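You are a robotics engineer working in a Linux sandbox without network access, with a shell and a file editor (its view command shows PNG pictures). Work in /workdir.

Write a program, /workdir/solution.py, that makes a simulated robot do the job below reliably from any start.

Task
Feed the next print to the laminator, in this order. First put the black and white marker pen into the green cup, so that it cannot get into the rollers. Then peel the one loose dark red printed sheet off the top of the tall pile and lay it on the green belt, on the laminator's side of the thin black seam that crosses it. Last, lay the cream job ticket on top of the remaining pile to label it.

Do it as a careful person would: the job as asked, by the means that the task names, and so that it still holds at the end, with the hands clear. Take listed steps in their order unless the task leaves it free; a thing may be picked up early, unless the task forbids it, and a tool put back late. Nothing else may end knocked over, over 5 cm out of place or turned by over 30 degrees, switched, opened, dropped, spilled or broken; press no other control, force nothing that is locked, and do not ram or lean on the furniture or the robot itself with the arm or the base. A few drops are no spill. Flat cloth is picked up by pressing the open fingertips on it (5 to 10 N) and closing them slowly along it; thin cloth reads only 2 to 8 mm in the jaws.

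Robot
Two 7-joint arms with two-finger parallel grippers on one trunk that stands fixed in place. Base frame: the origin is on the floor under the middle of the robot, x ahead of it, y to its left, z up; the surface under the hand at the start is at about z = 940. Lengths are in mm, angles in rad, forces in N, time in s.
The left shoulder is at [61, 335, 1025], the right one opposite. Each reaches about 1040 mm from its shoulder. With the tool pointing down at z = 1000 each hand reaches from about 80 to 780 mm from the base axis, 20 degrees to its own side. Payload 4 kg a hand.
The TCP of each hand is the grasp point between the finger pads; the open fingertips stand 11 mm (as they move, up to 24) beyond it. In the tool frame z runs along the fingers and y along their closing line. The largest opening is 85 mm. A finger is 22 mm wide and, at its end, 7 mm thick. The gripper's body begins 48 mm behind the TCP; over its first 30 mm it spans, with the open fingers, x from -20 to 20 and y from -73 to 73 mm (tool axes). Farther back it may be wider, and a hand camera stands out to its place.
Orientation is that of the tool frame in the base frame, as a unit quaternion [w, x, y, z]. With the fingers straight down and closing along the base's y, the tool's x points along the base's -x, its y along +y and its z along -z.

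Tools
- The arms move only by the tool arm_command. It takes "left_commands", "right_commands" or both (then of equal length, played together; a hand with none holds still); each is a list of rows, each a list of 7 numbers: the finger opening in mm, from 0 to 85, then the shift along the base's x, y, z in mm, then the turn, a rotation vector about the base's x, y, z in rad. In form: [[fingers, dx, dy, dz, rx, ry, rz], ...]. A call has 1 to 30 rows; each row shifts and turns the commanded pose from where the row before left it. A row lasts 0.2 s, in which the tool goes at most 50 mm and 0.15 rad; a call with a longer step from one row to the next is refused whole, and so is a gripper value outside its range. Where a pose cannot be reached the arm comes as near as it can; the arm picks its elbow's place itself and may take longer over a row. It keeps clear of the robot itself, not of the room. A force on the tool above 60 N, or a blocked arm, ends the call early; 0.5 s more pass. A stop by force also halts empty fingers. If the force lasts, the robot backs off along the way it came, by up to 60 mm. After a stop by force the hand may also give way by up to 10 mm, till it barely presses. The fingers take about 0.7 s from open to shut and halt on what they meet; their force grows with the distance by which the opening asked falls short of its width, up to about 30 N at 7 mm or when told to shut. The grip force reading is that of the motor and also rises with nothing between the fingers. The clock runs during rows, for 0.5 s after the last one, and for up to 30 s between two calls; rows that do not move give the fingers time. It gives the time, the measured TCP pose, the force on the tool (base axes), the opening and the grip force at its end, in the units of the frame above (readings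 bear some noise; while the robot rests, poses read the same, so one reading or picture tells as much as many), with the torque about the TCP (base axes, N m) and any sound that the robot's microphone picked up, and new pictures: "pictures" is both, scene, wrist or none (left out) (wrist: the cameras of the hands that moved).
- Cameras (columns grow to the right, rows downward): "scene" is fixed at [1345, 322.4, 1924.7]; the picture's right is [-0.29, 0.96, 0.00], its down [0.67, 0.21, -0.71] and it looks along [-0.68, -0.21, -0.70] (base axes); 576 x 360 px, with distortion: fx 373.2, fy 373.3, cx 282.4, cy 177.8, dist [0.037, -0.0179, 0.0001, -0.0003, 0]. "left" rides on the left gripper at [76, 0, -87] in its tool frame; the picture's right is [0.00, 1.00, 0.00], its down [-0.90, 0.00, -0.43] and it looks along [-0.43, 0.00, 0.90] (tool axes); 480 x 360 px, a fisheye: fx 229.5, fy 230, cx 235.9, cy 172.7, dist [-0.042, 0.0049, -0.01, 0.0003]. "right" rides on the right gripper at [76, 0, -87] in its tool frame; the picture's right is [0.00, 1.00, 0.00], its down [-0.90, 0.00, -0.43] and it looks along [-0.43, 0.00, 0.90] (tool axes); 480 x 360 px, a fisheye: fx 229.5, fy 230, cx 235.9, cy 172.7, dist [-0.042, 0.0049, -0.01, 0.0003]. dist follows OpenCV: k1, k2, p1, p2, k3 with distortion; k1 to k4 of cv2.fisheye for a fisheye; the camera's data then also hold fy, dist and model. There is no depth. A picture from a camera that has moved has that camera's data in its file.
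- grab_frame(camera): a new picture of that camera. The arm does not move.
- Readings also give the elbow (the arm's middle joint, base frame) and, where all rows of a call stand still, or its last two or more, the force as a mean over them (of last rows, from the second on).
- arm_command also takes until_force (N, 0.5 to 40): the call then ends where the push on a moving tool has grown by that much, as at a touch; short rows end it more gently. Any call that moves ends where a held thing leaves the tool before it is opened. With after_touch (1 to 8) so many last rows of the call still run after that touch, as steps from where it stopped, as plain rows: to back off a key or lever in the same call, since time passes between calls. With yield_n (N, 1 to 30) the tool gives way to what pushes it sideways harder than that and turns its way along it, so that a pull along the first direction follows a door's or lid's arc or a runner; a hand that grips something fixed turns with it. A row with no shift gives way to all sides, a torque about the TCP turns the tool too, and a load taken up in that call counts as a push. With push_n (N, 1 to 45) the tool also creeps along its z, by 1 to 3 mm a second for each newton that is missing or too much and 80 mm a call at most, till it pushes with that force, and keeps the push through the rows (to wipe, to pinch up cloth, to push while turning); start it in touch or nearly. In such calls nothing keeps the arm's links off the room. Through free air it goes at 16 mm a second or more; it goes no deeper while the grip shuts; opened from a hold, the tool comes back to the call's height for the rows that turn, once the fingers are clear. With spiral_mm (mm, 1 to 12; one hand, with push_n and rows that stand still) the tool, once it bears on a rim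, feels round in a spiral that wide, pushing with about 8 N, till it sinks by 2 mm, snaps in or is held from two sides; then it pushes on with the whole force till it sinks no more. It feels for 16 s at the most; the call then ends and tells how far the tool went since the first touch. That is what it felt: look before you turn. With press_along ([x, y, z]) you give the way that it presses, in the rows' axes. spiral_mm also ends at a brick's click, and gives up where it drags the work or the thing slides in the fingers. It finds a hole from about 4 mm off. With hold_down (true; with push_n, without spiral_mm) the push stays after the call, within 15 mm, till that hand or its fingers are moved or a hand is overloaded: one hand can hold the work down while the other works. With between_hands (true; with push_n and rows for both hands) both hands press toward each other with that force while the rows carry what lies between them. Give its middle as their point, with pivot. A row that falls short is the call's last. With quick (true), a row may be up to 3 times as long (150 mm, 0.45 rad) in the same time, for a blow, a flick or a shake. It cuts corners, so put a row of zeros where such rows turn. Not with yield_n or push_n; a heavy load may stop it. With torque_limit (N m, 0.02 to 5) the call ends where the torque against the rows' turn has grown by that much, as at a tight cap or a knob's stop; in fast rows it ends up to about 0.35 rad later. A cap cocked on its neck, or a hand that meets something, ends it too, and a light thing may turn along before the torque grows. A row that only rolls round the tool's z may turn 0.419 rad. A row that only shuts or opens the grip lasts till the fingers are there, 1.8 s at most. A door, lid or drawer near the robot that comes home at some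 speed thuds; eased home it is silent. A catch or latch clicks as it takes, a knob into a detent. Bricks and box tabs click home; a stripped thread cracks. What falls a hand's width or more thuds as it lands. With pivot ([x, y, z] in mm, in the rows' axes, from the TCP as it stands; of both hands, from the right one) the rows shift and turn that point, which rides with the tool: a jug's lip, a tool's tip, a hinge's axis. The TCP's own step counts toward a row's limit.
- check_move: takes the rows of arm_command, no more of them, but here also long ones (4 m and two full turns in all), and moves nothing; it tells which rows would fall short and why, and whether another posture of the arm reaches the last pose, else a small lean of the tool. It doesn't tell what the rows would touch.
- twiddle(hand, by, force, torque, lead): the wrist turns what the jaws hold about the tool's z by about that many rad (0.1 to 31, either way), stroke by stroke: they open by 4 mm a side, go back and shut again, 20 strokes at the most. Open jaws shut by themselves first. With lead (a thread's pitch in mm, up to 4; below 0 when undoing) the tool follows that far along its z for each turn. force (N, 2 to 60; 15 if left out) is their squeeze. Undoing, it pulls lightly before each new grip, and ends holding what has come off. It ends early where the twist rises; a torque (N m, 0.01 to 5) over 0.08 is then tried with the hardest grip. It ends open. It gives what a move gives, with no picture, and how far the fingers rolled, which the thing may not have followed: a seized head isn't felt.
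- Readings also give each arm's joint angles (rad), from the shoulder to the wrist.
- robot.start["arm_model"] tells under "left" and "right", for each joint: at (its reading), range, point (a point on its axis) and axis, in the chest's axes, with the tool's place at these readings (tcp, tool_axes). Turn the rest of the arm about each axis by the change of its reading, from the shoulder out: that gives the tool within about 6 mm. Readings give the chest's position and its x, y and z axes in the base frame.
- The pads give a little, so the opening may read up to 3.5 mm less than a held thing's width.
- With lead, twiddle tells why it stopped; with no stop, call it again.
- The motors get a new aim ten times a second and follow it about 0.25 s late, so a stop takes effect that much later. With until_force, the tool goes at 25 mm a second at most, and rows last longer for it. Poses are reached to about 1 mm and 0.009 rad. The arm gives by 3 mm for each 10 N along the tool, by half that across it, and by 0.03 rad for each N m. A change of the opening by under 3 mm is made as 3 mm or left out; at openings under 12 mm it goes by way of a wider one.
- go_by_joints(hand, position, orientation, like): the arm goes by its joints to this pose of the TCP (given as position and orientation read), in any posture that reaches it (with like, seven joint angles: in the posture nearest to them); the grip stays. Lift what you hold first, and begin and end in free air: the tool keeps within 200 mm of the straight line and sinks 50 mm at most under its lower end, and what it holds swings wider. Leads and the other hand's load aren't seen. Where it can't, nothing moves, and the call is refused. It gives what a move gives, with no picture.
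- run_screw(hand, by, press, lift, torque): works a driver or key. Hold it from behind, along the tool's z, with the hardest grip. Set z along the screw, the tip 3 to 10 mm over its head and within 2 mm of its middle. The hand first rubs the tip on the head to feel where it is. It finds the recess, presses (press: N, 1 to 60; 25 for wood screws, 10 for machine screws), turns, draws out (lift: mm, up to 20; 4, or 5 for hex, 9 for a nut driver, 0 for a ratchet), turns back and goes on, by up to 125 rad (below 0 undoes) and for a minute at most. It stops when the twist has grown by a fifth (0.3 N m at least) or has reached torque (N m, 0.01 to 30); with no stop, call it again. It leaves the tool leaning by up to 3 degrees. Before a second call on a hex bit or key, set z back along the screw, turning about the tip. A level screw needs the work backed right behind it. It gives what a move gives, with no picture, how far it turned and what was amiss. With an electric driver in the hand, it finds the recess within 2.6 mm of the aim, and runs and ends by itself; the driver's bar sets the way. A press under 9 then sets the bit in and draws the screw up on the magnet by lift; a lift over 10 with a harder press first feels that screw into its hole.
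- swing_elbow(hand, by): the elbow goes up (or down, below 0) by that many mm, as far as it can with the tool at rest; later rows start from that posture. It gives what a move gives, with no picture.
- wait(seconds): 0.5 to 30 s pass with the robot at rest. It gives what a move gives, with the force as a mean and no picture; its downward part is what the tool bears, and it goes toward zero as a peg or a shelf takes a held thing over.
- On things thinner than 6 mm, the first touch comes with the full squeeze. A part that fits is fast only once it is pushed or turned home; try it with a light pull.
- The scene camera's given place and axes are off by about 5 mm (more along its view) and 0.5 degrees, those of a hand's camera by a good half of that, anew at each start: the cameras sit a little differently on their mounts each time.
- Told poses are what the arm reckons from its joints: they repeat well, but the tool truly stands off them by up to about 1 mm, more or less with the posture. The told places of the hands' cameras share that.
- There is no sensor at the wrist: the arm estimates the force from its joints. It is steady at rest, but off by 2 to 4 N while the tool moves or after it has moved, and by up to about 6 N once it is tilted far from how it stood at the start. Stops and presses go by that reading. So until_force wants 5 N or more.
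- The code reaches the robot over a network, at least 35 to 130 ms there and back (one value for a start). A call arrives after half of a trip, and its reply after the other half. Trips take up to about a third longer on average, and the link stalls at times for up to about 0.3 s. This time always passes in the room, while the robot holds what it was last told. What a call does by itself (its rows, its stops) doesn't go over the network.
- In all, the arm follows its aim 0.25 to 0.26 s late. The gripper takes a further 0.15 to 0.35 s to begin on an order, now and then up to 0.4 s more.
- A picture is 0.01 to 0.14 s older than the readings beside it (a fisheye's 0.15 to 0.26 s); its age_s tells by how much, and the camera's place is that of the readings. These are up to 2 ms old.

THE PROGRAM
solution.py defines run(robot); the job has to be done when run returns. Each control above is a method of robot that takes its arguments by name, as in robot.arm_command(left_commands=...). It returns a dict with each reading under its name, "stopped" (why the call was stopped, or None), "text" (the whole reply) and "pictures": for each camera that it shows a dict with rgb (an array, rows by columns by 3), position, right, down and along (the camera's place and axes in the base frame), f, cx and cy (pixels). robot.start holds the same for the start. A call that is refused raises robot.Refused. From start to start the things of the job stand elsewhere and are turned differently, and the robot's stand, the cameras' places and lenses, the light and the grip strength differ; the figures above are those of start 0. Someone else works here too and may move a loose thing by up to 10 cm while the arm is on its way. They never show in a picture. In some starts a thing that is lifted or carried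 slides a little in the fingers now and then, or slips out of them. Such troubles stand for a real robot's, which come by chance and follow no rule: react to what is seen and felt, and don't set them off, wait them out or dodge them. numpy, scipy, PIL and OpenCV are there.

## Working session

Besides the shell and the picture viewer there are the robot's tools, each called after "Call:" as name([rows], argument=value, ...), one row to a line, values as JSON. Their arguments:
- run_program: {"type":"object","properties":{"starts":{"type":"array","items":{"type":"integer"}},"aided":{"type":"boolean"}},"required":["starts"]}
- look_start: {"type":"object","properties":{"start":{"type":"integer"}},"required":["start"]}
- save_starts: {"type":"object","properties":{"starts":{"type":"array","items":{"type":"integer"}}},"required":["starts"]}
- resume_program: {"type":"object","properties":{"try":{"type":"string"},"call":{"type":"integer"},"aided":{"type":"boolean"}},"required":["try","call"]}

Start 0 reads:
time: 0.0
left_position: [617.1, 193.5, 1129.4]
left_orientation: [0.0, -0.001, 1.0, 0.0]
left_wrist_force: [0.0, 0.0, 0.0]
left_moment: [0.0, 0.0, 0.0]
left_width: 85.1
left_finger_force: 0.1
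left_joint angles: [0.122, 0.737, -0.422, 0.546, 0.293, 1.89, 2.791]
left_elbow: [339.0, 302.0, 1338.1]
right_position: [373.8, -335.3, 1129.2]
right_orientation: [0.0, 0.0, 1.0, 0.0]
right_wrist_force: [0.0, 0.0, 0.0]
right_moment: [0.0, 0.0, 0.0]
right_width: 85.1
right_finger_force: 0.1
right_joint angles: [1.82, -0.483, 1.223, 1.621, 0.456, 1.684, 2.56]
right_elbow: [115.9, -512.1, 1400.0]
chest position: [-0.1, 0.1, 1024.7]
chest axes: [[1.0, 0.0, 0.0], [0.0, 1.0, 0.0], [0.0, 0.0, 1.0]]
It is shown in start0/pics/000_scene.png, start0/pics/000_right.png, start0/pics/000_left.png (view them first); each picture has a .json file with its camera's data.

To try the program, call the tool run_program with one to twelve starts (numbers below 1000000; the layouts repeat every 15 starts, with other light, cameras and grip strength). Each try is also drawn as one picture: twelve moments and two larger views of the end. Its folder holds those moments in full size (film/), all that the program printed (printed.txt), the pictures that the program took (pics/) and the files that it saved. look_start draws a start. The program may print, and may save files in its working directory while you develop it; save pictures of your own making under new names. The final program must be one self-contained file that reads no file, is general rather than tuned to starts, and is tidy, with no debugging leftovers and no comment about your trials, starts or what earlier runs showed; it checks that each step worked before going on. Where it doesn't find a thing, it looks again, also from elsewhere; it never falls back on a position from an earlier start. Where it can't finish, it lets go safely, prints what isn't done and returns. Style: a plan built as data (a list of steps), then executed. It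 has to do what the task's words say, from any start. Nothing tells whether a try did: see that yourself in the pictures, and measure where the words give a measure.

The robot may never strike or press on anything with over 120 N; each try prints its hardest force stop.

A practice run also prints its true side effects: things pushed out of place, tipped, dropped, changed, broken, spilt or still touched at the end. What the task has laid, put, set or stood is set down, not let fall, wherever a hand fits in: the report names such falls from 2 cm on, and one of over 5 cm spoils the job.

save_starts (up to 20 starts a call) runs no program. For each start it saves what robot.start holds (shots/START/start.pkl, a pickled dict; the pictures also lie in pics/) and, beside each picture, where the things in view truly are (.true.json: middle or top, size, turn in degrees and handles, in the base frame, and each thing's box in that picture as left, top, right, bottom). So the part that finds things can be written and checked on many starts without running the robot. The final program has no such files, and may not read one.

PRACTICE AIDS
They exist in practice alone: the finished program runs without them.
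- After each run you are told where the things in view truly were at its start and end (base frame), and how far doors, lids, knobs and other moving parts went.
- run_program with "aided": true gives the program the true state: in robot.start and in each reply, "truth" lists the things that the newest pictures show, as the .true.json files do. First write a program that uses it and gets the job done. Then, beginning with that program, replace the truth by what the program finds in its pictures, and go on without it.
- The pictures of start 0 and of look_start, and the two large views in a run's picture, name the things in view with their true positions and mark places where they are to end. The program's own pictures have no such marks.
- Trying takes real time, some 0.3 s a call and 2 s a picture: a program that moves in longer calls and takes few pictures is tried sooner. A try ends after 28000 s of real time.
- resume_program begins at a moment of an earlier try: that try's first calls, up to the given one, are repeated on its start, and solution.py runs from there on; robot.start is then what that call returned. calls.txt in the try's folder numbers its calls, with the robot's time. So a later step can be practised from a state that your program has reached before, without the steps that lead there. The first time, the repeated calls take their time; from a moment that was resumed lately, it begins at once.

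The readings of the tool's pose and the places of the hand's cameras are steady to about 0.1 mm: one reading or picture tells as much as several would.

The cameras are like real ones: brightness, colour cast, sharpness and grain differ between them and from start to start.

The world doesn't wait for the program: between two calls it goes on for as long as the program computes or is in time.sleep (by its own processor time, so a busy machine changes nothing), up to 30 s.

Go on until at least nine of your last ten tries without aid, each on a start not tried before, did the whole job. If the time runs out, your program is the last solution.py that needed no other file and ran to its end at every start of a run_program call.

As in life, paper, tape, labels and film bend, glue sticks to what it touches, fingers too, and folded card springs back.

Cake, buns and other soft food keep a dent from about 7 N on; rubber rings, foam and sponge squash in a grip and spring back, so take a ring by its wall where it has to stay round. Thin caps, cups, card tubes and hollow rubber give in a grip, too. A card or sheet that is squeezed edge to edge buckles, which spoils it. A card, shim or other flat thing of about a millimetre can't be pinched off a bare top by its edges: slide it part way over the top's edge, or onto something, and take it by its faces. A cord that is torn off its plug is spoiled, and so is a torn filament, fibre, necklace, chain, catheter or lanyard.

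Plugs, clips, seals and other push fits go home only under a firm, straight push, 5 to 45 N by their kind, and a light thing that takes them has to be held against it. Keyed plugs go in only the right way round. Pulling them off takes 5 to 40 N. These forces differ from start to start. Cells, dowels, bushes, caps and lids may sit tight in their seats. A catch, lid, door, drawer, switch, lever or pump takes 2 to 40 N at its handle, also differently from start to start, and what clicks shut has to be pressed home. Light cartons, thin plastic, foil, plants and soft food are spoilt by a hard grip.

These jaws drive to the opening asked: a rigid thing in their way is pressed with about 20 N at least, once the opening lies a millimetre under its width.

```bash
cd /workdir; ls -laR . | head -50; for f in start0/pics/*.json; do echo $f; cat $f; echo; done; nproc; python3 -c "import cv2, scipy, numpy, sys; print(cv2.__version__, scipy.__version__, numpy.__version__, sys.version)"
```

```text
.:
total 16
drwxr-xr-x  4 agent agent 4096 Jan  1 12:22 .
drwxr-xr-x 22 root  root  4096 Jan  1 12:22 ..
drwxr-xr-x  2 agent agent 4096 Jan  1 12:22 pics
drwxr-xr-x  3 agent agent 4096 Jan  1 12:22 start0

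./pics:
total 8
drwxr-xr-x 2 agent agent 4096 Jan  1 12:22 .
drwxr-xr-x 4 agent agent 4096 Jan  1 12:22 ..

./start0:
total 12
drwxr-xr-x 3 agent agent 4096 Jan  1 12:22 .
drwxr-xr-x 4 agent agent 4096 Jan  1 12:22 ..
drwxr-xr-x 2 agent agent 4096 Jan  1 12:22 pics

./start0/pics:
total 828
drwxr-xr-x 2 agent agent   4096 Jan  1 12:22 .
drwxr-xr-x 3 agent agent   4096 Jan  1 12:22 ..
-rw-r--r-- 1 agent agent    265 Jan  1  1970 000_left.json
-rw-r--r-- 1 agent agent 245596 Jan  1  1970 000_left.png
-rw-r--r-- 1 agent agent    268 Jan  1  1970 000_right.json
-rw-r--r-- 1 agent agent 262221 Jan  1  1970 000_right.png
-rw-r--r-- 1 agent agent    275 Jan  1  1970 000_scene.json
-rw-r--r-- 1 agent agent 315382 Jan  1  1970 000_scene.png
start0/pics/000_left.json
{"position": [540.9, 193.5, 1215.4], "right": [0.0001, 1.0, -0.001], "down": [0.9019, 0.0003, 0.432], "along": [0.432, -0.0009, -0.9019], "f": 229.5, "cx": 235.9, "cy": 172.7, "fy": 230.0, "dist": [-0.042, 0.0049, -0.01, 0.0003], "model": "fisheye", "age_s": 0.165}
start0/pics/000_right.json
{"position": [298.0, -336.3, 1215.9], "right": [0.0014, 1.0, -0.0001], "down": [0.9019, -0.0012, 0.432], "along": [0.432, -0.0006, -0.9019], "f": 229.5, "cx": 235.9, "cy": 172.7, "fy": 230.0, "dist": [-0.042, 0.0049, -0.01, 0.0003], "model": "fisheye", "age_s": 0.225}
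start0/pics/000_scene.json
{"position": [1345.0, 322.4, 1924.7], "right": [-0.2937, 0.9559, 0.0], "down": [0.6714, 0.2063, -0.7118], "along": [-0.6804, -0.2091, -0.7023], "f": 373.2, "cx": 282.4, "cy": 177.8, "fy": 373.3, "dist": [0.037, -0.0179, 0.0001, -0.0003, 0], "model": "radial", "age_s": 0.051}
2
4.12.0 1.16.1 2.3.5 3.13.15 (main, Aug  5 2026, 12:25:43) [GCC 15.3.0]
```

View /workdir/start0/pics/000_scene.png

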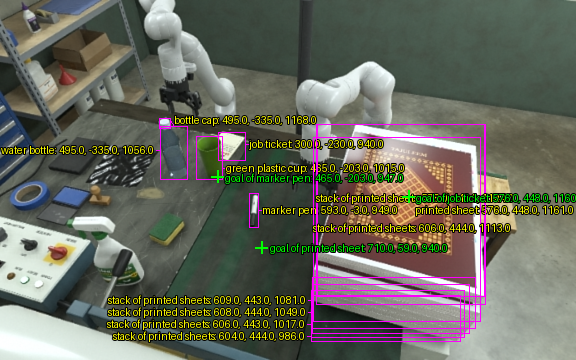

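View /workdir/start0/pics/000_left.png

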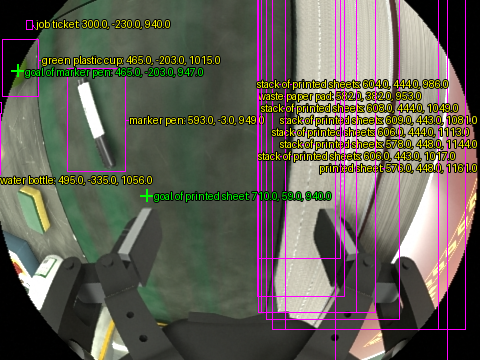

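View /workdir/start0/pics/000_right.png

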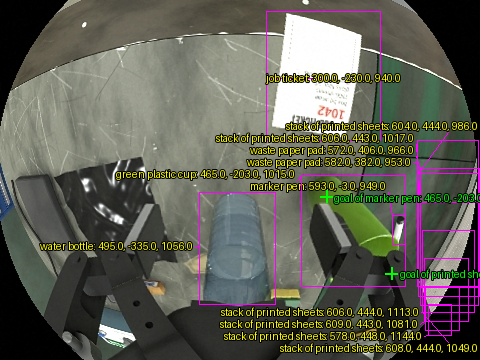

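Call:
save_starts(starts=[0,1,2,3,4,5,6,7,8,9,10,11,12,13,14])

```text
shots/0: start.pkl, pics/000_scene.true.json, pics/000_right.true.json, pics/000_left.true.json
shots/1: start.pkl, pics/000_scene.true.json, pics/000_right.true.json, pics/000_left.true.json
shots/2: start.pkl, pics/000_scene.true.json, pics/000_right.true.json, pics/000_left.true.json
shots/3: start.pkl, pics/000_scene.true.json, pics/000_right.true.json, pics/000_left.true.json
shots/4: start.pkl, pics/000_scene.true.json, pics/000_right.true.json, pics/000_left.true.json
shots/5: start.pkl, pics/000_scene.true.json, pics/000_right.true.json, pics/000_left.true.json
shots/6: start.pkl, pics/000_scene.true.json, pics/000_right.true.json, pics/000_left.true.json
shots/7: start.pkl, pics/000_scene.true.json, pics/000_right.true.json, pics/000_left.true.json
shots/8: start.pkl, pics/000_scene.true.json, pics/000_right.true.json, pics/000_left.true.json
shots/9: start.pkl, pics/000_scene.true.json, pics/000_right.true.json, pics/000_left.true.json
shots/10: start.pkl, pics/000_scene.true.json, pics/000_right.true.json, pics/000_left.true.json
shots/11: start.pkl, pics/000_scene.true.json, pics/000_right.true.json, pics/000_left.true.json
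shots/12: start.pkl, pics/000_scene.true.json, pics/000_right.true.json, pics/000_left.true.json
shots/13: start.pkl, pics/000_scene.true.json, pics/000_right.true.json, pics/000_left.true.json
shots/14: start.pkl, pics/000_scene.true.json, pics/000_right.true.json, pics/000_left.true.json
```

```bash
cd /workdir; ls -R shots/0; cat shots/0/pics/000_scene.true.json; echo; python3 -c "
import pickle, numpy as np
d=pickle.load(open('shots/0/start.pkl','rb'))
def show(d,i=0):
    for k,v in d.items():
        if isinstance(v,dict): print(' '*i,k); show(v,i+2)
        elif isinstance(v,np.ndarray): print(' '*i,k,v.shape,v.dtype)
        else: print(' '*i,k,repr(v))
show(d)
"
```

```text
shots/0:
pics
start.pkl

shots/0/pics:
000_left.json
000_left.png
000_left.true.json
000_right.json
000_right.png
000_right.true.json
000_scene.json
000_scene.png
000_scene.true.json
{"time_s": 0.0, "things": [{"name": "marker pen", "centre": [593.0, -3.0, 949.0], "size": [135.0, 20.0, 18.0], "yaw": 15.0, "tilt": 0, "foot_top_z": [940.0, 958.0], "box": [249, 193, 258, 227]}, {"name": "green plastic cup", "centre": [465.0, -203.0, 1015.0], "size": [83.0, 81.0, 150.0], "yaw": 24.0, "tilt": 0, "foot_top_z": [940.0, 1090.0], "box": [196, 136, 222, 179]}, {"name": "printed sheet", "centre": [576.0, 448.0, 1161.0], "corners": [[841.0, 626.0, 1161.0], [321.0, 640.0, 1161.0], [311.0, 270.0, 1160.0], [831.0, 256.0, 1160.0]], "top_z": 1161.0, "own_corners": [[321.0, 640.0, 1161.0], [311.0, 270.0, 1160.0], [831.0, 256.0, 1160.0], [841.0, 626.0, 1161.0]], "lies_open": 1.0, "box": [317, 124, 484, 296]}, {"name": "feed belt", "top": [710.0, 59.0, 940.0], "size": [396.0, 600.0], "yaw": -90.0}, {"name": "job ticket", "centre": [300.0, -230.0, 940.0], "corners": [[379.0, -186.0, 940.0], [232.0, -170.0, 940.0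], [221.0, -274.0, 940.0], [368.0, -290.0, 940.0]], "top_z": 940.0, "own_corners": [[232.0, -170.0, 940.0], [221.0, -274.0, 940.0], [368.0, -290.0, 940.0], [379.0, -186.0, 940.0]], "lies_open": 1.0, "box": [218, 132, 245, 160]}, {"name": "top print stack", "top": [576.0, 448.0, 1160.0], "size": [360.0, 510.0], "yaw": -90.0}, {"name": "bottle cap", "centre": [495.0, -335.0, 1168.0], "size": [33.0, 33.0, 16.0], "yaw": -90.0, "tilt": 0, "foot_top_z": [1160.0, 1176.0], "box": [159, 118, 170, 128]}, {"name": "water bottle", "centre": [495.0, -335.0, 1056.0], "size": [68.0, 68.0, 233.0], "yaw": -90.0, "tilt": 0, "foot_top_z": [940.0, 1173.0], "box": [160, 126, 187, 179]}, {"name": "stack of printed sheets", "centre": [606.0, 444.0, 1113.0], "size": [370.0, 524.0, 32.0], "yaw": -90.0, "tilt": 0, "foot_top_z": [1096.0, 1129.0], "box": [313, 137, 480, 321]}, {"name": "stack of printed sheets", "centre": [609.0, 443.0, 1081.0], "size": [370.0, 521.0, 32.0], "yaw": -90.0, "tilt": 0, "foot_top_z": [1065.0, 1097.0], "box": [312, 277, 475, 328]}, {"name": "stack of printed sheets", "centre": [578.0, 448.0, 1144.0], "size": [370.0, 524.0, 32.0], "yaw": -91.0, "tilt": 0, "foot_top_z": [1128.0, 1161.0], "box": [316, 124, 485, 304]}, {"name": "waste paper pad", "centre": [582.0, 382.0, 953.0], "size": [238.0, 520.0, 18.0], "yaw": -90.0, "tilt": 0, "foot_top_z": [943.0, 962.0]}, {"name": "stack of printed sheets", "centre": [608.0, 444.0, 1049.0], "size": [370.0, 522.0, 32.0], "yaw": -90.0, "tilt": 0, "foot_top_z": [1033.0, 1065.0], "box": [312, 284, 469, 333]}, {"name": "waste paper pad", "centre": [572.0, 406.0, 966.0], "size": [280.0, 520.0, 8.0], "yaw": -91.0, "tilt": 0, "foot_top_z": [961.0, 970.0]}, {"name": "stack of printed sheets", "centre": [606.0, 443.0, 1017.0], "size": [370.0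, 523.0, 32.0], "yaw": -90.0, "tilt": 0, "foot_top_z": [1001.0, 1034.0], "box": [311, 290, 464, 337]}, {"name": "stack of printed sheets", "centre": [604.0, 444.0, 986.0], "size": [370.0, 522.0, 32.0], "yaw": -90.0, "tilt": 0, "foot_top_z": [969.0, 1002.0], "box": [311, 295, 460, 341]}]}
 stopped None
 text 'time: 0.0\nleft_position: [617.1, 193.5, 1129.4]\nleft_orientation: [0.0, -0.001, 1.0, 0.0]\nleft_wrist_force: [0.0, 0.0, 0.0]\nleft_moment: [0.0, 0.0, 0.0]\nleft_width: 85.1\nleft_finger_force: 0.1\nleft_joint angles: [0.122, 0.737, -0.422, 0.546, 0.293, 1.89, 2.791]\nleft_elbow: [339.0, 302.0, 1338.1]\nright_position: [373.8, -335.3, 1129.2]\nright_orientation: [0.0, 0.0, 1.0, 0.0]\nright_wrist_force: [0.0, 0.0, 0.0]\nright_moment: [0.0, 0.0, 0.0]\nright_width: 85.1\nright_finger_force: 0.1\nright_joint angles: [1.82, -0.483, 1.223, 1.621, 0.456, 1.684, 2.56]\nright_elbow: [115.9, -512.1, 1400.0]\nchest position: [-0.1, 0.1, 1024.7]\nchest axes: [[1.0, 0.0, 0.0], [0.0, 1.0, 0.0], [0.0, 0.0, 1.0]]'
 time 0.0
 left_position [617.1, 193.5, 1129.4]
 left_orientation [0.0, -0.001, 1.0, 0.0]
 left_wrist_force [0.0, 0.0, 0.0]
 left_moment [0.0, 0.0, 0.0]
 left_width 85.1
 left_finger_force 0.1
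 left_joint angles [0.122, 0.737, -0.422, 0.546, 0.293, 1.89, 2.791]
 left_elbow [339.0, 302.0, 1338.1]
 right_position [373.8, -335.3, 1129.2]
 right_orientation [0.0, 0.0, 1.0, 0.0]
 right_wrist_force [0.0, 0.0, 0.0]
 right_moment [0.0, 0.0, 0.0]
 right_width 85.1
 right_finger_force 0.1
 right_joint angles [1.82, -0.483, 1.223, 1.621, 0.456, 1.684, 2.56]
 right_elbow [115.9, -512.1, 1400.0]
 chest position [-0.1, 0.1, 1024.7]
 chest axes [[1.0, 0.0, 0.0], [0.0, 1.0, 0.0], [0.0, 0.0, 1.0]]
 pictures
   scene
     position (3,) float64
     right (3,) float64
     down (3,) float64
     along (3,) float64
     f 373.2
     cx 282.4
     cy 177.8
     fy 373.3
     dist (5,) float64
     model 'radial'
     age_s 0.051
     rgb (360, 576, 3) uint8
   right
     position (3,) float64
     right (3,) float64
     down (3,) float64
     along (3,) float64
     f 229.5
     cx 235.9
     cy 172.7
     fy 230.0
     dist (4,) float64
     model 'fisheye'
     age_s 0.225
     rgb (360, 480, 3) uint8
   left
     position (3,) float64
     right (3,) float64
     down (3,) float64
     along (3,) float64
     f 229.5
     cx 235.9
     cy 172.7
     fy 230.0
     dist (4,) float64
     model 'fisheye'
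     age_s 0.165
     rgb (360, 480, 3) uint8
 arm_model
   left
     at [0.12252, 0.73601, -0.42185, 0.54716, 0.29322, 1.88984, 2.79165]
     range [[-3.05433, 3.05433], [-2.19911, 2.19911], [-3.05433, 3.05433], [0.03491, 2.53073], [-3.05433, 3.05433], [-2.04204, 2.04204], [-3.05433, 3.05433]]
     point [[60.0, 330.0, -128.4], [60.7, 335.3, 0.0], [201.6, 324.4, 155.9], [339.2, 301.6, 313.6], [522.5, 228.4, 380.9], [616.9, 193.8, 414.1], [616.9, 193.6, 246.7]]
     axis [[0.0, 0.0, -1.0], [0.1223, 0.9925, 0.0], [0.6663, -0.0821, 0.7411], [0.4128, 0.8684, -0.2749], [0.8921, -0.3246, 0.3143], [0.342, 0.9397, -0.0005], [0.0005, -0.0007, -1.0]]
     slides [False, False, False, False, False, False, False]
     tcp [617.0, 193.5, 104.6]
     tool_axes [[-1.0, -0.0009, -0.0005], [-0.0009, 1.0, -0.0007], [0.0005, -0.0007, -1.0]]
   right
     at [1.82003, -0.48311, 1.22382, 1.62071, 0.45536, 1.68372, 2.55987]
     range [[-3.05433, 3.05433], [-2.19911, 2.19911], [-3.05433, 3.05433], [0.03491, 2.53073], [-3.05433, 3.05433], [-2.04204, 2.04204], [-3.05433, 3.05433]]
     point [[60.0, -330.0, -128.4], [65.2, -328.7, 0.0], [95.5, -421.8, 186.3], [116.2, -511.9, 375.4], [285.8, -393.6, 401.8], [373.7, -335.7, 413.9], [373.7, -335.5, 246.4]]
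     axis [[0.0, 0.0, 1.0], [-0.9691, -0.2466, 0.0], [-0.1146, 0.4502, -0.8855], [-0.5349, 0.7232, 0.4369], [-0.8303, -0.5456, -0.1135], [-0.5491, 0.8358, 0.0], [-0.0007, -0.0004, 1.0]]
     slides [False, False, False, False, False, False, False]
     tcp [373.8, -335.4, 104.4]
     tool_axes [[-1.0, 0.0005, -0.0007], [0.0005, 1.0, 0.0004], [0.0007, 0.0004, -1.0]]
```

```bash
cd /workdir; mkdir -p dev; cat > dev/ls.py <<'E'
import pickle, json, numpy as np, cv2,sys
ims=[]
for s in range(15):
    d=pickle.load(open(f'shots/{s}/start.pkl','rb'))
    th={}
    for c in ['scene','left','right']:
        for t in json.load(open(f'shots/{s}/pics/000_{c}.true.json'))['things']:
            th.setdefault(t['name'],t)
    print('START',s,d['left_position'],d['left_orientation'],d['right_position'],d['right_orientation'],d['pictures']['scene']['position'], d['chest position'])
    for n,t in th.items():
        if n in('stack of printed sheets','waste paper pad','bottle cap'): continue
        print('   ',n,{k:v for k,v in t.items() if k not in('name','box','own_corners','tilt','lies_open')})
    ims.append(d['pictures']['scene']['rgb'][...,::-1])
for k in range(0,15,4):
    g=ims[k:k+4]
    while len(g)<4: g.append(np.zeros_like(ims[0]))
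    m=np.vstack([np.hstack(g[:2]),np.hstack(g[2:])])
    cv2.imwrite(f'dev/scene_{k}.png',cv2.resize(m,None,fx=1.6,fy=1.6,interpolation=cv2.INTER_CUBIC))
E
python3 dev/ls.py
```

```text
START 0 [617.1, 193.5, 1129.4] [0.0, -0.001, 1.0, 0.0] [373.8, -335.3, 1129.2] [0.0, 0.0, 1.0, 0.0] [1345.   322.4 1924.7] [-0.1, 0.1, 1024.7]
    marker pen {'centre': [593.0, -3.0, 949.0], 'size': [135.0, 20.0, 18.0], 'yaw': 15.0, 'foot_top_z': [940.0, 958.0]}
    green plastic cup {'centre': [465.0, -203.0, 1015.0], 'size': [83.0, 81.0, 150.0], 'yaw': 24.0, 'foot_top_z': [940.0, 1090.0]}
    printed sheet {'centre': [576.0, 448.0, 1161.0], 'corners': [[841.0, 626.0, 1161.0], [321.0, 640.0, 1161.0], [311.0, 270.0, 1160.0], [831.0, 256.0, 1160.0]], 'top_z': 1161.0}
    feed belt {'top': [710.0, 59.0, 940.0], 'size': [396.0, 600.0], 'yaw': -90.0}
    job ticket {'centre': [300.0, -230.0, 940.0], 'corners': [[379.0, -186.0, 940.0], [232.0, -170.0, 940.0], [221.0, -274.0, 940.0], [368.0, -290.0, 940.0]], 'top_z': 940.0}
    top print stack {'top': [576.0, 448.0, 1160.0], 'size': [360.0, 510.0], 'yaw': -90.0}
    water bottle {'centre': [495.0, -335.0, 1056.0], 'size': [68.0, 68.0, 233.0], 'yaw': -90.0, 'foot_top_z': [940.0, 1173.0]}
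START 1 [616.9, 192.8, 1129.3] [0.001, -0.001, 1.0, 0.001] [373.5, -335.7, 1129.6] [0.0, 0.0, 1.0, 0.001] [1525.3  -77.2 1850.4] [-0.0, -0.1, 1025.0]
    marker pen {'centre': [577.0, 152.0, 949.0], 'size': [135.0, 20.0, 18.0], 'yaw': 27.0, 'foot_top_z': [940.0, 958.0]}
    green plastic cup {'centre': [672.0, -366.0, 1015.0], 'size': [83.0, 81.0, 150.0], 'yaw': 27.0, 'foot_top_z': [940.0, 1090.0]}
    printed sheet {'centre': [627.0, 447.0, 1161.0], 'corners': [[883.0, 257.0, 1160.0], [890.0, 627.0, 1161.0], [371.0, 638.0, 1161.0], [363.0, 268.0, 1160.0]], 'top_z': 1161.0}
    feed belt {'top': [760.0, 59.0, 940.0], 'size': [396.0, 600.0], 'yaw': -90.0}
    job ticket {'centre': [350.0, -230.0, 940.0], 'corners': [[429.0, -186.0, 940.0], [282.0, -170.0, 940.0], [271.0, -274.0, 940.0], [418.0, -290.0, 940.0]], 'top_z': 940.0}
    top print stack {'top': [626.0, 448.0, 1160.0], 'size': [360.0, 510.0], 'yaw': -90.0}
    water bottle {'centre': [545.0, -335.0, 1056.0], 'size': [68.0, 68.0, 233.0], 'yaw': -90.0, 'foot_top_z': [940.0, 1173.0]}
START 2 [616.9, 193.1, 1129.5] [0.001, 0.0, 1.0, 0.0] [373.1, -335.7, 1129.1] [0.0, 0.001, 1.0, -0.001] [1203.2 -589.2 1813.9] [-0.0, 0.1, 1024.9]
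    marker pen {'centre': [668.0, 98.0, 949.0], 'size': [135.0, 20.0, 18.0], 'yaw': -61.0, 'foot_top_z': [940.0, 958.0]}
    green plastic cup {'centre': [528.0, -189.0, 1015.0], 'size': [83.0, 81.0, 150.0], 'yaw': -85.0, 'foot_top_z': [940.0, 1090.0]}
    printed sheet {'centre': [576.0, 448.0, 1161.0], 'corners': [[841.0, 625.0, 1161.0], [321.0, 640.0, 1161.0], [311.0, 270.0, 1160.0], [831.0, 255.0, 1160.0]], 'top_z': 1161.0}
    feed belt {'top': [710.0, 59.0, 940.0], 'size': [396.0, 600.0], 'yaw': -90.0}
    job ticket {'centre': [300.0, -230.0, 940.0], 'corners': [[379.0, -186.0, 940.0], [232.0, -170.0, 940.0], [221.0, -274.0, 940.0], [368.0, -290.0, 940.0]], 'top_z': 940.0}
    top print stack {'top': [576.0, 448.0, 1160.0], 'size': [360.0, 510.0], 'yaw': -90.0}
    water bottle {'centre': [495.0, -335.0, 1056.0], 'size': [68.0, 68.0, 233.0], 'yaw': -90.0, 'foot_top_z': [940.0, 1173.0]}
START 3 [277.9, 559.7, 1129.3] [0.0, 0.0, 1.0, -0.001] [373.3, -335.5, 1129.2] [0.0, 0.0, 1.0, 0.0] [1232.6 -624.7 1799.3] [0.0, 0.1, 1024.8]
    marker pen {'centre': [666.0, 119.0, 949.0], 'size': [135.0, 20.0, 18.0], 'yaw': -75.0, 'foot_top_z': [940.0, 958.0]}
    green plastic cup {'centre': [526.0, -236.0, 1015.0], 'size': [83.0, 81.0, 150.0], 'yaw': -113.0, 'foot_top_z': [940.0, 1090.0]}
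    printed sheet {'centre': [576.0, 398.0, 1161.0], 'corners': [[841.0, 576.0, 1161.0], [321.0, 590.0, 1161.0], [311.0, 220.0, 1160.0], [831.0, 206.0, 1160.0]], 'top_z': 1161.0}
    feed belt {'top': [710.0, 9.0, 940.0], 'size': [396.0, 600.0], 'yaw': -90.0}
    job ticket {'centre': [300.0, -280.0, 940.0], 'corners': [[379.0, -236.0, 940.0], [232.0, -220.0, 940.0], [221.0, -324.0, 940.0], [368.0, -340.0, 940.0]], 'top_z': 940.0}
    top print stack {'top': [576.0, 398.0, 1160.0], 'size': [360.0, 510.0], 'yaw': -90.0}
    water bottle {'centre': [495.0, -385.0, 1056.0], 'size': [68.0, 68.0, 233.0], 'yaw': -90.0, 'foot_top_z': [940.0, 1173.0]}
    emergency stop {'centre': [282.0, 499.0, 969.0], 'handles': [[282.0, 499.0, 974.0]], 'moves': 'slides', 'axis': [0.0, 0.0, -1.0], 'now': 0.0, 'shut_open': [0.0, 7.0]}
    speed knob {'centre': [286.0, 566.0, 950.0], 'handles': [[286.0, 566.0, 954.0]], 'moves': 'turns', 'axis': [0.0, 0.0, -1.0], 'pivot': [286.0, 566.0, 941.0], 'now': 0.0, 'shut_open': [-135.0, 135.0]}
    green start button {'centre': [343.0, 566.0, 955.0], 'handles': [[343.0, 566.0, 961.0]], 'moves': 'slides', 'axis': [0.0, 0.0, -1.0], 'now': -0.0, 'shut_open': [0.0, 5.0]}
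    red stop button {'centre': [343.0, 509.0, 955.0], 'handles': [[343.0, 509.0, 961.0]], 'moves': 'slides', 'axis': [0.0, 0.0, -1.0], 'now': -0.0, 'shut_open': [0.0, 5.0]}
    paper slip {'centre': [259.0, 338.0, 940.0], 'corners': [[265.0, 318.0, 940.0], [265.0, 358.0, 940.0], [254.0, 358.0, 940.0], [254.0, 318.0, 940.0]], 'top_z': 940.0}
    flattened black plastic bag {'centre': [522.0, -600.0, 943.0], 'corners': [[638.0, -683.0, 940.0], [608.0, -490.0, 948.0], [407.0, -517.0, 940.0], [437.0, -710.0, 948.0]], 'top_z': 948.0}
START 4 [616.5, 192.8, 1129.3] [0.0, 0.0, 1.0, 0.001] [373.9, -335.3, 1129.4] [0.0, 0.0, 1.0, 0.0] [1125.1 -570.5 1835.7] [-0.2, 0.0, 1024.7]
    marker pen {'centre': [655.0, 110.0, 949.0], 'size': [135.0, 20.0, 18.0], 'yaw': -4.0, 'foot_top_z': [940.0, 958.0]}
    green plastic cup {'centre': [452.0, -219.0, 1015.0], 'size': [83.0, 81.0, 150.0], 'yaw': 156.0, 'foot_top_z': [940.0, 1090.0]}
    printed sheet {'centre': [576.0, 448.0, 1161.0], 'corners': [[841.0, 625.0, 1161.0], [321.0, 640.0, 1161.0], [311.0, 270.0, 1160.0], [831.0, 255.0, 1160.0]], 'top_z': 1161.0}
    feed belt {'top': [710.0, 59.0, 940.0], 'size': [396.0, 600.0], 'yaw': -90.0}
    job ticket {'centre': [300.0, -230.0, 940.0], 'corners': [[379.0, -186.0, 940.0], [232.0, -170.0, 940.0], [221.0, -274.0, 940.0], [368.0, -290.0, 940.0]], 'top_z': 940.0}
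    top print stack {'top': [576.0, 448.0, 1160.0], 'size': [360.0, 510.0], 'yaw': -90.0}
    water bottle {'centre': [495.0, -335.0, 1056.0], 'size': [68.0, 68.0, 233.0], 'yaw': -90.0, 'foot_top_z': [940.0, 1173.0]}
START 5 [617.3, 192.5, 1129.4] [0.001, 0.001, 1.0, 0.0] [373.5, -335.6, 1129.4] [0.0, 0.0, 1.0, 0.0] [1519.6 -456.8 2173.1] [0.1, -0.0, 1024.7]
    marker pen {'centre': [590.0, -32.0, 949.0], 'size': [135.0, 20.0, 18.0], 'yaw': 139.0, 'foot_top_z': [940.0, 958.0]}
    green plastic cup {'centre': [633.0, -354.0, 1015.0], 'size': [83.0, 81.0, 150.0], 'yaw': -129.0, 'foot_top_z': [940.0, 1090.0]}
    printed sheet {'centre': [576.0, 448.0, 1161.0], 'corners': [[841.0, 626.0, 1161.0], [321.0, 640.0, 1161.0], [311.0, 270.0, 1160.0], [831.0, 256.0, 1160.0]], 'top_z': 1161.0}
    feed belt {'top': [710.0, 59.0, 940.0], 'size': [396.0, 600.0], 'yaw': -90.0}
    job ticket {'centre': [300.0, -230.0, 940.0], 'corners': [[379.0, -186.0, 940.0], [232.0, -170.0, 940.0], [221.0, -274.0, 940.0], [368.0, -290.0, 940.0]], 'top_z': 940.0}
    top print stack {'top': [576.0, 448.0, 1160.0], 'size': [360.0, 510.0], 'yaw': -90.0}
    water bottle {'centre': [495.0, -335.0, 1056.0], 'size': [68.0, 68.0, 233.0], 'yaw': -90.0, 'foot_top_z': [940.0, 1173.0]}
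START 6 [617.0, 193.0, 1129.4] [0.001, 0.0, 1.0, 0.0] [373.6, -335.6, 1129.2] [0.0, 0.0, 1.0, 0.001] [ 1136.  -1022.5  1931.7] [0.0, 0.0, 1024.7]
    marker pen {'centre': [704.0, 0.0, 949.0], 'size': [135.0, 20.0, 18.0], 'yaw': 175.0, 'foot_top_z': [940.0, 958.0]}
    green plastic cup {'centre': [599.0, -245.0, 1015.0], 'size': [83.0, 81.0, 150.0], 'yaw': -20.0, 'foot_top_z': [940.0, 1090.0]}
    printed sheet {'centre': [576.0, 448.0, 1161.0], 'corners': [[841.0, 626.0, 1161.0], [321.0, 640.0, 1161.0], [311.0, 270.0, 1160.0], [831.0, 256.0, 1160.0]], 'top_z': 1161.0}
    feed belt {'top': [710.0, 59.0, 940.0], 'size': [396.0, 600.0], 'yaw': -90.0}
    job ticket {'centre': [300.0, -230.0, 940.0], 'corners': [[379.0, -186.0, 940.0], [232.0, -170.0, 940.0], [221.0, -274.0, 940.0], [368.0, -290.0, 940.0]], 'top_z': 940.0}
    top print stack {'top': [576.0, 448.0, 1160.0], 'size': [360.0, 510.0], 'yaw': -90.0}
    water bottle {'centre': [495.0, -335.0, 1056.0], 'size': [68.0, 68.0, 233.0], 'yaw': -90.0, 'foot_top_z': [940.0, 1173.0]}
START 7 [616.6, 193.3, 1130.0] [0.001, -0.001, 1.0, 0.0] [373.8, -335.7, 1129.4] [0.0, 0.001, 1.0, 0.0] [1401.    10.3 1967.1] [-0.0, -0.0, 1024.9]
    marker pen {'centre': [665.0, 141.0, 949.0], 'size': [135.0, 20.0, 18.0], 'yaw': 137.0, 'foot_top_z': [940.0, 958.0]}
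    green plastic cup {'centre': [609.0, -324.0, 1015.0], 'size': [83.0, 81.0, 150.0], 'yaw': 56.0, 'foot_top_z': [940.0, 1090.0]}
    printed sheet {'centre': [576.0, 448.0, 1161.0], 'corners': [[841.0, 626.0, 1161.0], [321.0, 640.0, 1161.0], [311.0, 270.0, 1160.0], [831.0, 256.0, 1160.0]], 'top_z': 1161.0}
    feed belt {'top': [710.0, 59.0, 940.0], 'size': [396.0, 600.0], 'yaw': -90.0}
    job ticket {'centre': [300.0, -230.0, 940.0], 'corners': [[379.0, -186.0, 940.0], [232.0, -170.0, 940.0], [221.0, -274.0, 940.0], [368.0, -290.0, 940.0]], 'top_z': 940.0}
    top print stack {'top': [576.0, 448.0, 1160.0], 'size': [360.0, 510.0], 'yaw': -90.0}
    water bottle {'centre': [495.0, -335.0, 1056.0], 'size': [68.0, 68.0, 233.0], 'yaw': -90.0, 'foot_top_z': [940.0, 1173.0]}
START 8 [615.7, 192.5, 1129.4] [0.0, -0.002, 1.0, 0.001] [374.0, -336.0, 1129.6] [0.001, 0.002, 1.0, 0.001] [1142.7  526.7 2053.2] [0.1, -0.1, 1024.9]
    marker pen {'centre': [567.0, -19.0, 949.0], 'size': [135.0, 20.0, 18.0], 'yaw': -90.0, 'foot_top_z': [940.0, 958.0]}
    green plastic cup {'centre': [583.0, -220.0, 1015.0], 'size': [83.0, 81.0, 150.0], 'yaw': -122.0, 'foot_top_z': [940.0, 1090.0]}
    printed sheet {'centre': [576.0, 448.0, 1161.0], 'corners': [[841.0, 625.0, 1161.0], [321.0, 640.0, 1161.0], [311.0, 270.0, 1160.0], [831.0, 255.0, 1160.0]], 'top_z': 1161.0}
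    feed belt {'top': [710.0, 59.0, 940.0], 'size': [396.0, 600.0], 'yaw': -90.0}
    job ticket {'centre': [300.0, -230.0, 940.0], 'corners': [[379.0, -186.0, 940.0], [232.0, -170.0, 940.0], [221.0, -274.0, 940.0], [368.0, -290.0, 940.0]], 'top_z': 940.0}
    top print stack {'top': [576.0, 448.0, 1160.0], 'size': [360.0, 510.0], 'yaw': -90.0}
    water bottle {'centre': [495.0, -335.0, 1056.0], 'size': [68.0, 68.0, 233.0], 'yaw': -90.0, 'foot_top_z': [940.0, 1173.0]}
START 9 [279.1, 560.4, 1128.9] [0.0, 0.0, 1.0, -0.001] [373.8, -335.4, 1129.3] [0.0, 0.0, 1.0, 0.0] [1117.3  597.4 2031.8] [-0.0, -0.1, 1024.8]
    marker pen {'centre': [692.0, -58.0, 949.0], 'size': [135.0, 20.0, 18.0], 'yaw': 57.0, 'foot_top_z': [940.0, 958.0]}
    green plastic cup {'centre': [668.0, -281.0, 1015.0], 'size': [83.0, 81.0, 150.0], 'yaw': -97.0, 'foot_top_z': [940.0, 1090.0]}
    printed sheet {'centre': [626.0, 398.0, 1162.0], 'corners': [[891.0, 576.0, 1163.0], [371.0, 590.0, 1163.0], [361.0, 220.0, 1162.0], [881.0, 206.0, 1162.0]], 'top_z': 1163.0}
    feed belt {'top': [760.0, 9.0, 940.0], 'size': [396.0, 600.0], 'yaw': -90.0}
    job ticket {'centre': [350.0, -280.0, 940.0], 'corners': [[429.0, -236.0, 940.0], [282.0, -220.0, 940.0], [271.0, -324.0, 940.0], [418.0, -340.0, 940.0]], 'top_z': 940.0}
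    top print stack {'top': [626.0, 398.0, 1160.0], 'size': [360.0, 510.0], 'yaw': -90.0}
    emergency stop {'centre': [332.0, 499.0, 969.0], 'handles': [[332.0, 499.0, 974.0]], 'moves': 'slides', 'axis': [0.0, 0.0, -1.0], 'now': 0.0, 'shut_open': [0.0, 7.0]}
    speed knob {'centre': [336.0, 566.0, 950.0], 'handles': [[336.0, 566.0, 954.0]], 'moves': 'turns', 'axis': [0.0, 0.0, -1.0], 'pivot': [336.0, 566.0, 941.0], 'now': 0.0, 'shut_open': [-135.0, 135.0]}
    water bottle {'centre': [545.0, -385.0, 1056.0], 'size': [68.0, 68.0, 233.0], 'yaw': -90.0, 'foot_top_z': [940.0, 1173.0]}
    green start button {'centre': [393.0, 566.0, 955.0], 'handles': [[393.0, 566.0, 961.0]], 'moves': 'slides', 'axis': [0.0, 0.0, -1.0], 'now': -0.0, 'shut_open': [0.0, 5.0]}
    red stop button {'centre': [393.0, 509.0, 955.0], 'handles': [[393.0, 509.0, 961.0]], 'moves': 'slides', 'axis': [0.0, 0.0, -1.0], 'now': -0.0, 'shut_open': [0.0, 5.0]}
    paper slip {'centre': [309.0, 338.0, 940.0], 'corners': [[315.0, 318.0, 940.0], [315.0, 358.0, 940.0], [304.0, 358.0, 940.0], [304.0, 318.0, 940.0]], 'top_z': 940.0}
    flattened black plastic bag {'centre': [572.0, -600.0, 943.0], 'corners': [[688.0, -683.0, 940.0], [658.0, -490.0, 948.0], [457.0, -517.0, 940.0], [487.0, -710.0, 948.0]], 'top_z': 948.0}
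START 10 [616.2, 193.6, 1129.8] [0.0, 0.001, 1.0, -0.001] [373.8, -335.4, 1129.1] [0.0, 0.001, 1.0, 0.0] [1004.4 -500.7 1998.6] [0.1, 0.1, 1024.8]
    marker pen {'centre': [633.0, 38.0, 949.0], 'size': [135.0, 20.0, 18.0], 'yaw': -44.0, 'foot_top_z': [940.0, 958.0]}
    green plastic cup {'centre': [495.0, -174.0, 1015.0], 'size': [83.0, 81.0, 150.0], 'yaw': 95.0, 'foot_top_z': [940.0, 1090.0]}
    printed sheet {'centre': [576.0, 448.0, 1161.0], 'corners': [[841.0, 626.0, 1161.0], [321.0, 640.0, 1161.0], [311.0, 270.0, 1160.0], [831.0, 256.0, 1160.0]], 'top_z': 1161.0}
    feed belt {'top': [710.0, 59.0, 940.0], 'size': [396.0, 600.0], 'yaw': -90.0}
    job ticket {'centre': [300.0, -230.0, 940.0], 'corners': [[379.0, -186.0, 940.0], [232.0, -170.0, 940.0], [221.0, -274.0, 940.0], [368.0, -290.0, 940.0]], 'top_z': 940.0}
    top print stack {'top': [576.0, 448.0, 1160.0], 'size': [360.0, 510.0], 'yaw': -90.0}
    water bottle {'centre': [495.0, -335.0, 1056.0], 'size': [68.0, 68.0, 233.0], 'yaw': -90.0, 'foot_top_z': [940.0, 1173.0]}
START 11 [617.1, 193.5, 1129.5] [0.0, 0.0, 1.0, 0.0] [373.8, -335.3, 1129.1] [0.0, 0.0, 1.0, 0.0] [1646.1  -98.6 2210.1] [0.1, -0.1, 1024.8]
    marker pen {'centre': [570.0, 139.0, 949.0], 'size': [135.0, 20.0, 18.0], 'yaw': -80.0, 'foot_top_z': [940.0, 958.0]}
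    green plastic cup {'centre': [554.0, -197.0, 1015.0], 'size': [83.0, 81.0, 150.0], 'yaw': -176.0, 'foot_top_z': [940.0, 1090.0]}
    printed sheet {'centre': [576.0, 448.0, 1161.0], 'corners': [[841.0, 626.0, 1161.0], [321.0, 640.0, 1161.0], [311.0, 270.0, 1160.0], [831.0, 256.0, 1160.0]], 'top_z': 1161.0}
    feed belt {'top': [710.0, 59.0, 940.0], 'size': [396.0, 600.0], 'yaw': -90.0}
    job ticket {'centre': [300.0, -230.0, 940.0], 'corners': [[379.0, -186.0, 940.0], [232.0, -170.0, 940.0], [221.0, -274.0, 940.0], [368.0, -290.0, 940.0]], 'top_z': 940.0}
    top print stack {'top': [576.0, 448.0, 1160.0], 'size': [360.0, 510.0], 'yaw': -90.0}
    water bottle {'centre': [495.0, -335.0, 1056.0], 'size': [68.0, 68.0, 233.0], 'yaw': -90.0, 'foot_top_z': [940.0, 1173.0]}
START 12 [278.3, 559.6, 1129.4] [0.0, 0.0, 1.0, 0.0] [373.7, -335.8, 1129.3] [0.0, 0.0, 1.0, 0.001] [  461.4 -1062.4  2057.8] [0.0, -0.0, 1024.8]
    marker pen {'centre': [460.0, 153.0, 949.0], 'size': [135.0, 20.0, 18.0], 'yaw': 30.0, 'foot_top_z': [940.0, 958.0]}
    green plastic cup {'centre': [493.0, -237.0, 1015.0], 'size': [83.0, 81.0, 150.0], 'yaw': -38.0, 'foot_top_z': [940.0, 1090.0]}
    printed sheet {'centre': [576.0, 398.0, 1161.0], 'corners': [[841.0, 576.0, 1161.0], [321.0, 590.0, 1161.0], [311.0, 220.0, 1160.0], [831.0, 206.0, 1160.0]], 'top_z': 1161.0}
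    feed belt {'top': [710.0, 9.0, 940.0], 'size': [396.0, 600.0], 'yaw': -90.0}
    job ticket {'centre': [300.0, -280.0, 940.0], 'corners': [[379.0, -236.0, 940.0], [232.0, -220.0, 940.0], [221.0, -324.0, 940.0], [368.0, -340.0, 940.0]], 'top_z': 940.0}
    top print stack {'top': [576.0, 398.0, 1160.0], 'size': [360.0, 510.0], 'yaw': -90.0}
    water bottle {'centre': [495.0, -385.0, 1056.0], 'size': [68.0, 68.0, 233.0], 'yaw': -90.0, 'foot_top_z': [940.0, 1173.0]}
    emergency stop {'centre': [282.0, 499.0, 969.0], 'handles': [[282.0, 499.0, 974.0]], 'moves': 'slides', 'axis': [0.0, 0.0, -1.0], 'now': 0.0, 'shut_open': [0.0, 7.0]}
    speed knob {'centre': [286.0, 566.0, 950.0], 'handles': [[286.0, 566.0, 954.0]], 'moves': 'turns', 'axis': [0.0, 0.0, -1.0], 'pivot': [286.0, 566.0, 941.0], 'now': 0.0, 'shut_open': [-135.0, 135.0]}
    green start button {'centre': [343.0, 566.0, 955.0], 'handles': [[343.0, 566.0, 961.0]], 'moves': 'slides', 'axis': [0.0, 0.0, -1.0], 'now': -0.0, 'shut_open': [0.0, 5.0]}
    red stop button {'centre': [343.0, 509.0, 955.0], 'handles': [[343.0, 509.0, 961.0]], 'moves': 'slides', 'axis': [0.0, 0.0, -1.0], 'now': -0.0, 'shut_open': [0.0, 5.0]}
    paper slip {'centre': [259.0, 338.0, 940.0], 'corners': [[265.0, 318.0, 940.0], [265.0, 358.0, 940.0], [254.0, 358.0, 940.0], [254.0, 318.0, 940.0]], 'top_z': 940.0}
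    flattened black plastic bag {'centre': [522.0, -600.0, 943.0], 'corners': [[638.0, -683.0, 940.0], [608.0, -490.0, 948.0], [407.0, -517.0, 940.0], [437.0, -710.0, 948.0]], 'top_z': 948.0}
START 13 [616.9, 193.4, 1129.6] [0.0, -0.001, 1.0, 0.0] [373.4, -335.5, 1129.0] [0.0, 0.0, 1.0, 0.0] [ 949.7 -512.  2007.8] [0.0, -0.0, 1024.7]
    marker pen {'centre': [494.0, -52.0, 949.0], 'size': [135.0, 20.0, 18.0], 'yaw': -39.0, 'foot_top_z': [940.0, 958.0]}
    green plastic cup {'centre': [510.0, -182.0, 1015.0], 'size': [83.0, 81.0, 150.0], 'yaw': 26.0, 'foot_top_z': [940.0, 1090.0]}
    printed sheet {'centre': [576.0, 448.0, 1161.0], 'corners': [[841.0, 626.0, 1161.0], [321.0, 640.0, 1161.0], [311.0, 270.0, 1160.0], [831.0, 256.0, 1160.0]], 'top_z': 1161.0}
    feed belt {'top': [710.0, 59.0, 940.0], 'size': [396.0, 600.0], 'yaw': -90.0}
    job ticket {'centre': [300.0, -230.0, 940.0], 'corners': [[379.0, -186.0, 940.0], [232.0, -170.0, 940.0], [221.0, -274.0, 940.0], [368.0, -290.0, 940.0]], 'top_z': 940.0}
    top print stack {'top': [576.0, 448.0, 1160.0], 'size': [360.0, 510.0], 'yaw': -90.0}
    water bottle {'centre': [495.0, -335.0, 1056.0], 'size': [68.0, 68.0, 233.0], 'yaw': -90.0, 'foot_top_z': [940.0, 1173.0]}
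START 14 [278.5, 560.4, 1129.3] [0.0, 0.0, 1.0, 0.0] [373.4, -336.0, 1129.0] [0.0, 0.0, 1.0, 0.0] [1163.9  660.1 1899.8] [-0.1, 0.1, 1024.9]
    marker pen {'centre': [715.0, -61.0, 949.0], 'size': [135.0, 20.0, 18.0], 'yaw': -153.0, 'foot_top_z': [940.0, 958.0]}
    green plastic cup {'centre': [503.0, -287.0, 1015.0], 'size': [83.0, 81.0, 150.0], 'yaw': 15.0, 'foot_top_z': [940.0, 1090.0]}
    printed sheet {'centre': [576.0, 398.0, 1161.0], 'corners': [[841.0, 576.0, 1161.0], [321.0, 590.0, 1161.0], [311.0, 220.0, 1160.0], [831.0, 206.0, 1160.0]], 'top_z': 1161.0}
    feed belt {'top': [710.0, 9.0, 940.0], 'size': [396.0, 600.0], 'yaw': -90.0}
    job ticket {'centre': [300.0, -280.0, 940.0], 'corners': [[379.0, -236.0, 940.0], [232.0, -220.0, 940.0], [221.0, -324.0, 940.0], [368.0, -340.0, 940.0]], 'top_z': 940.0}
    top print stack {'top': [576.0, 398.0, 1160.0], 'size': [360.0, 510.0], 'yaw': -90.0}
    water bottle {'centre': [495.0, -385.0, 1056.0], 'size': [68.0, 68.0, 233.0], 'yaw': -90.0, 'foot_top_z': [940.0, 1173.0]}
    emergency stop {'centre': [282.0, 499.0, 969.0], 'handles': [[282.0, 499.0, 974.0]], 'moves': 'slides', 'axis': [0.0, 0.0, -1.0], 'now': 0.0, 'shut_open': [0.0, 7.0]}
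    speed knob {'centre': [286.0, 566.0, 950.0], 'handles': [[286.0, 566.0, 954.0]], 'moves': 'turns', 'axis': [0.0, 0.0, -1.0], 'pivot': [286.0, 566.0, 941.0], 'now': 0.0, 'shut_open': [-135.0, 135.0]}
    green start button {'centre': [343.0, 566.0, 955.0], 'handles': [[343.0, 566.0, 961.0]], 'moves': 'slides', 'axis': [0.0, 0.0, -1.0], 'now': -0.0, 'shut_open': [0.0, 5.0]}
    red stop button {'centre': [343.0, 509.0, 955.0], 'handles': [[343.0, 509.0, 961.0]], 'moves': 'slides', 'axis': [0.0, 0.0, -1.0], 'now': -0.0, 'shut_open': [0.0, 5.0]}
    paper slip {'centre': [259.0, 338.0, 940.0], 'corners': [[265.0, 318.0, 940.0], [265.0, 358.0, 940.0], [254.0, 358.0, 940.0], [254.0, 318.0, 940.0]], 'top_z': 940.0}
    paper flake {'centre': [225.0, 762.0, 860.0], 'corners': [[234.0, 764.0, 860.0], [217.0, 767.0, 860.0], [216.0, 761.0, 860.0], [233.0, 758.0, 860.0]], 'top_z': 860.0}
    flattened black plastic bag {'centre': [522.0, -600.0, 943.0], 'corners': [[638.0, -683.0, 940.0], [608.0, -490.0, 948.0], [407.0, -517.0, 940.0], [437.0, -710.0, 948.0]], 'top_z': 948.0}
```

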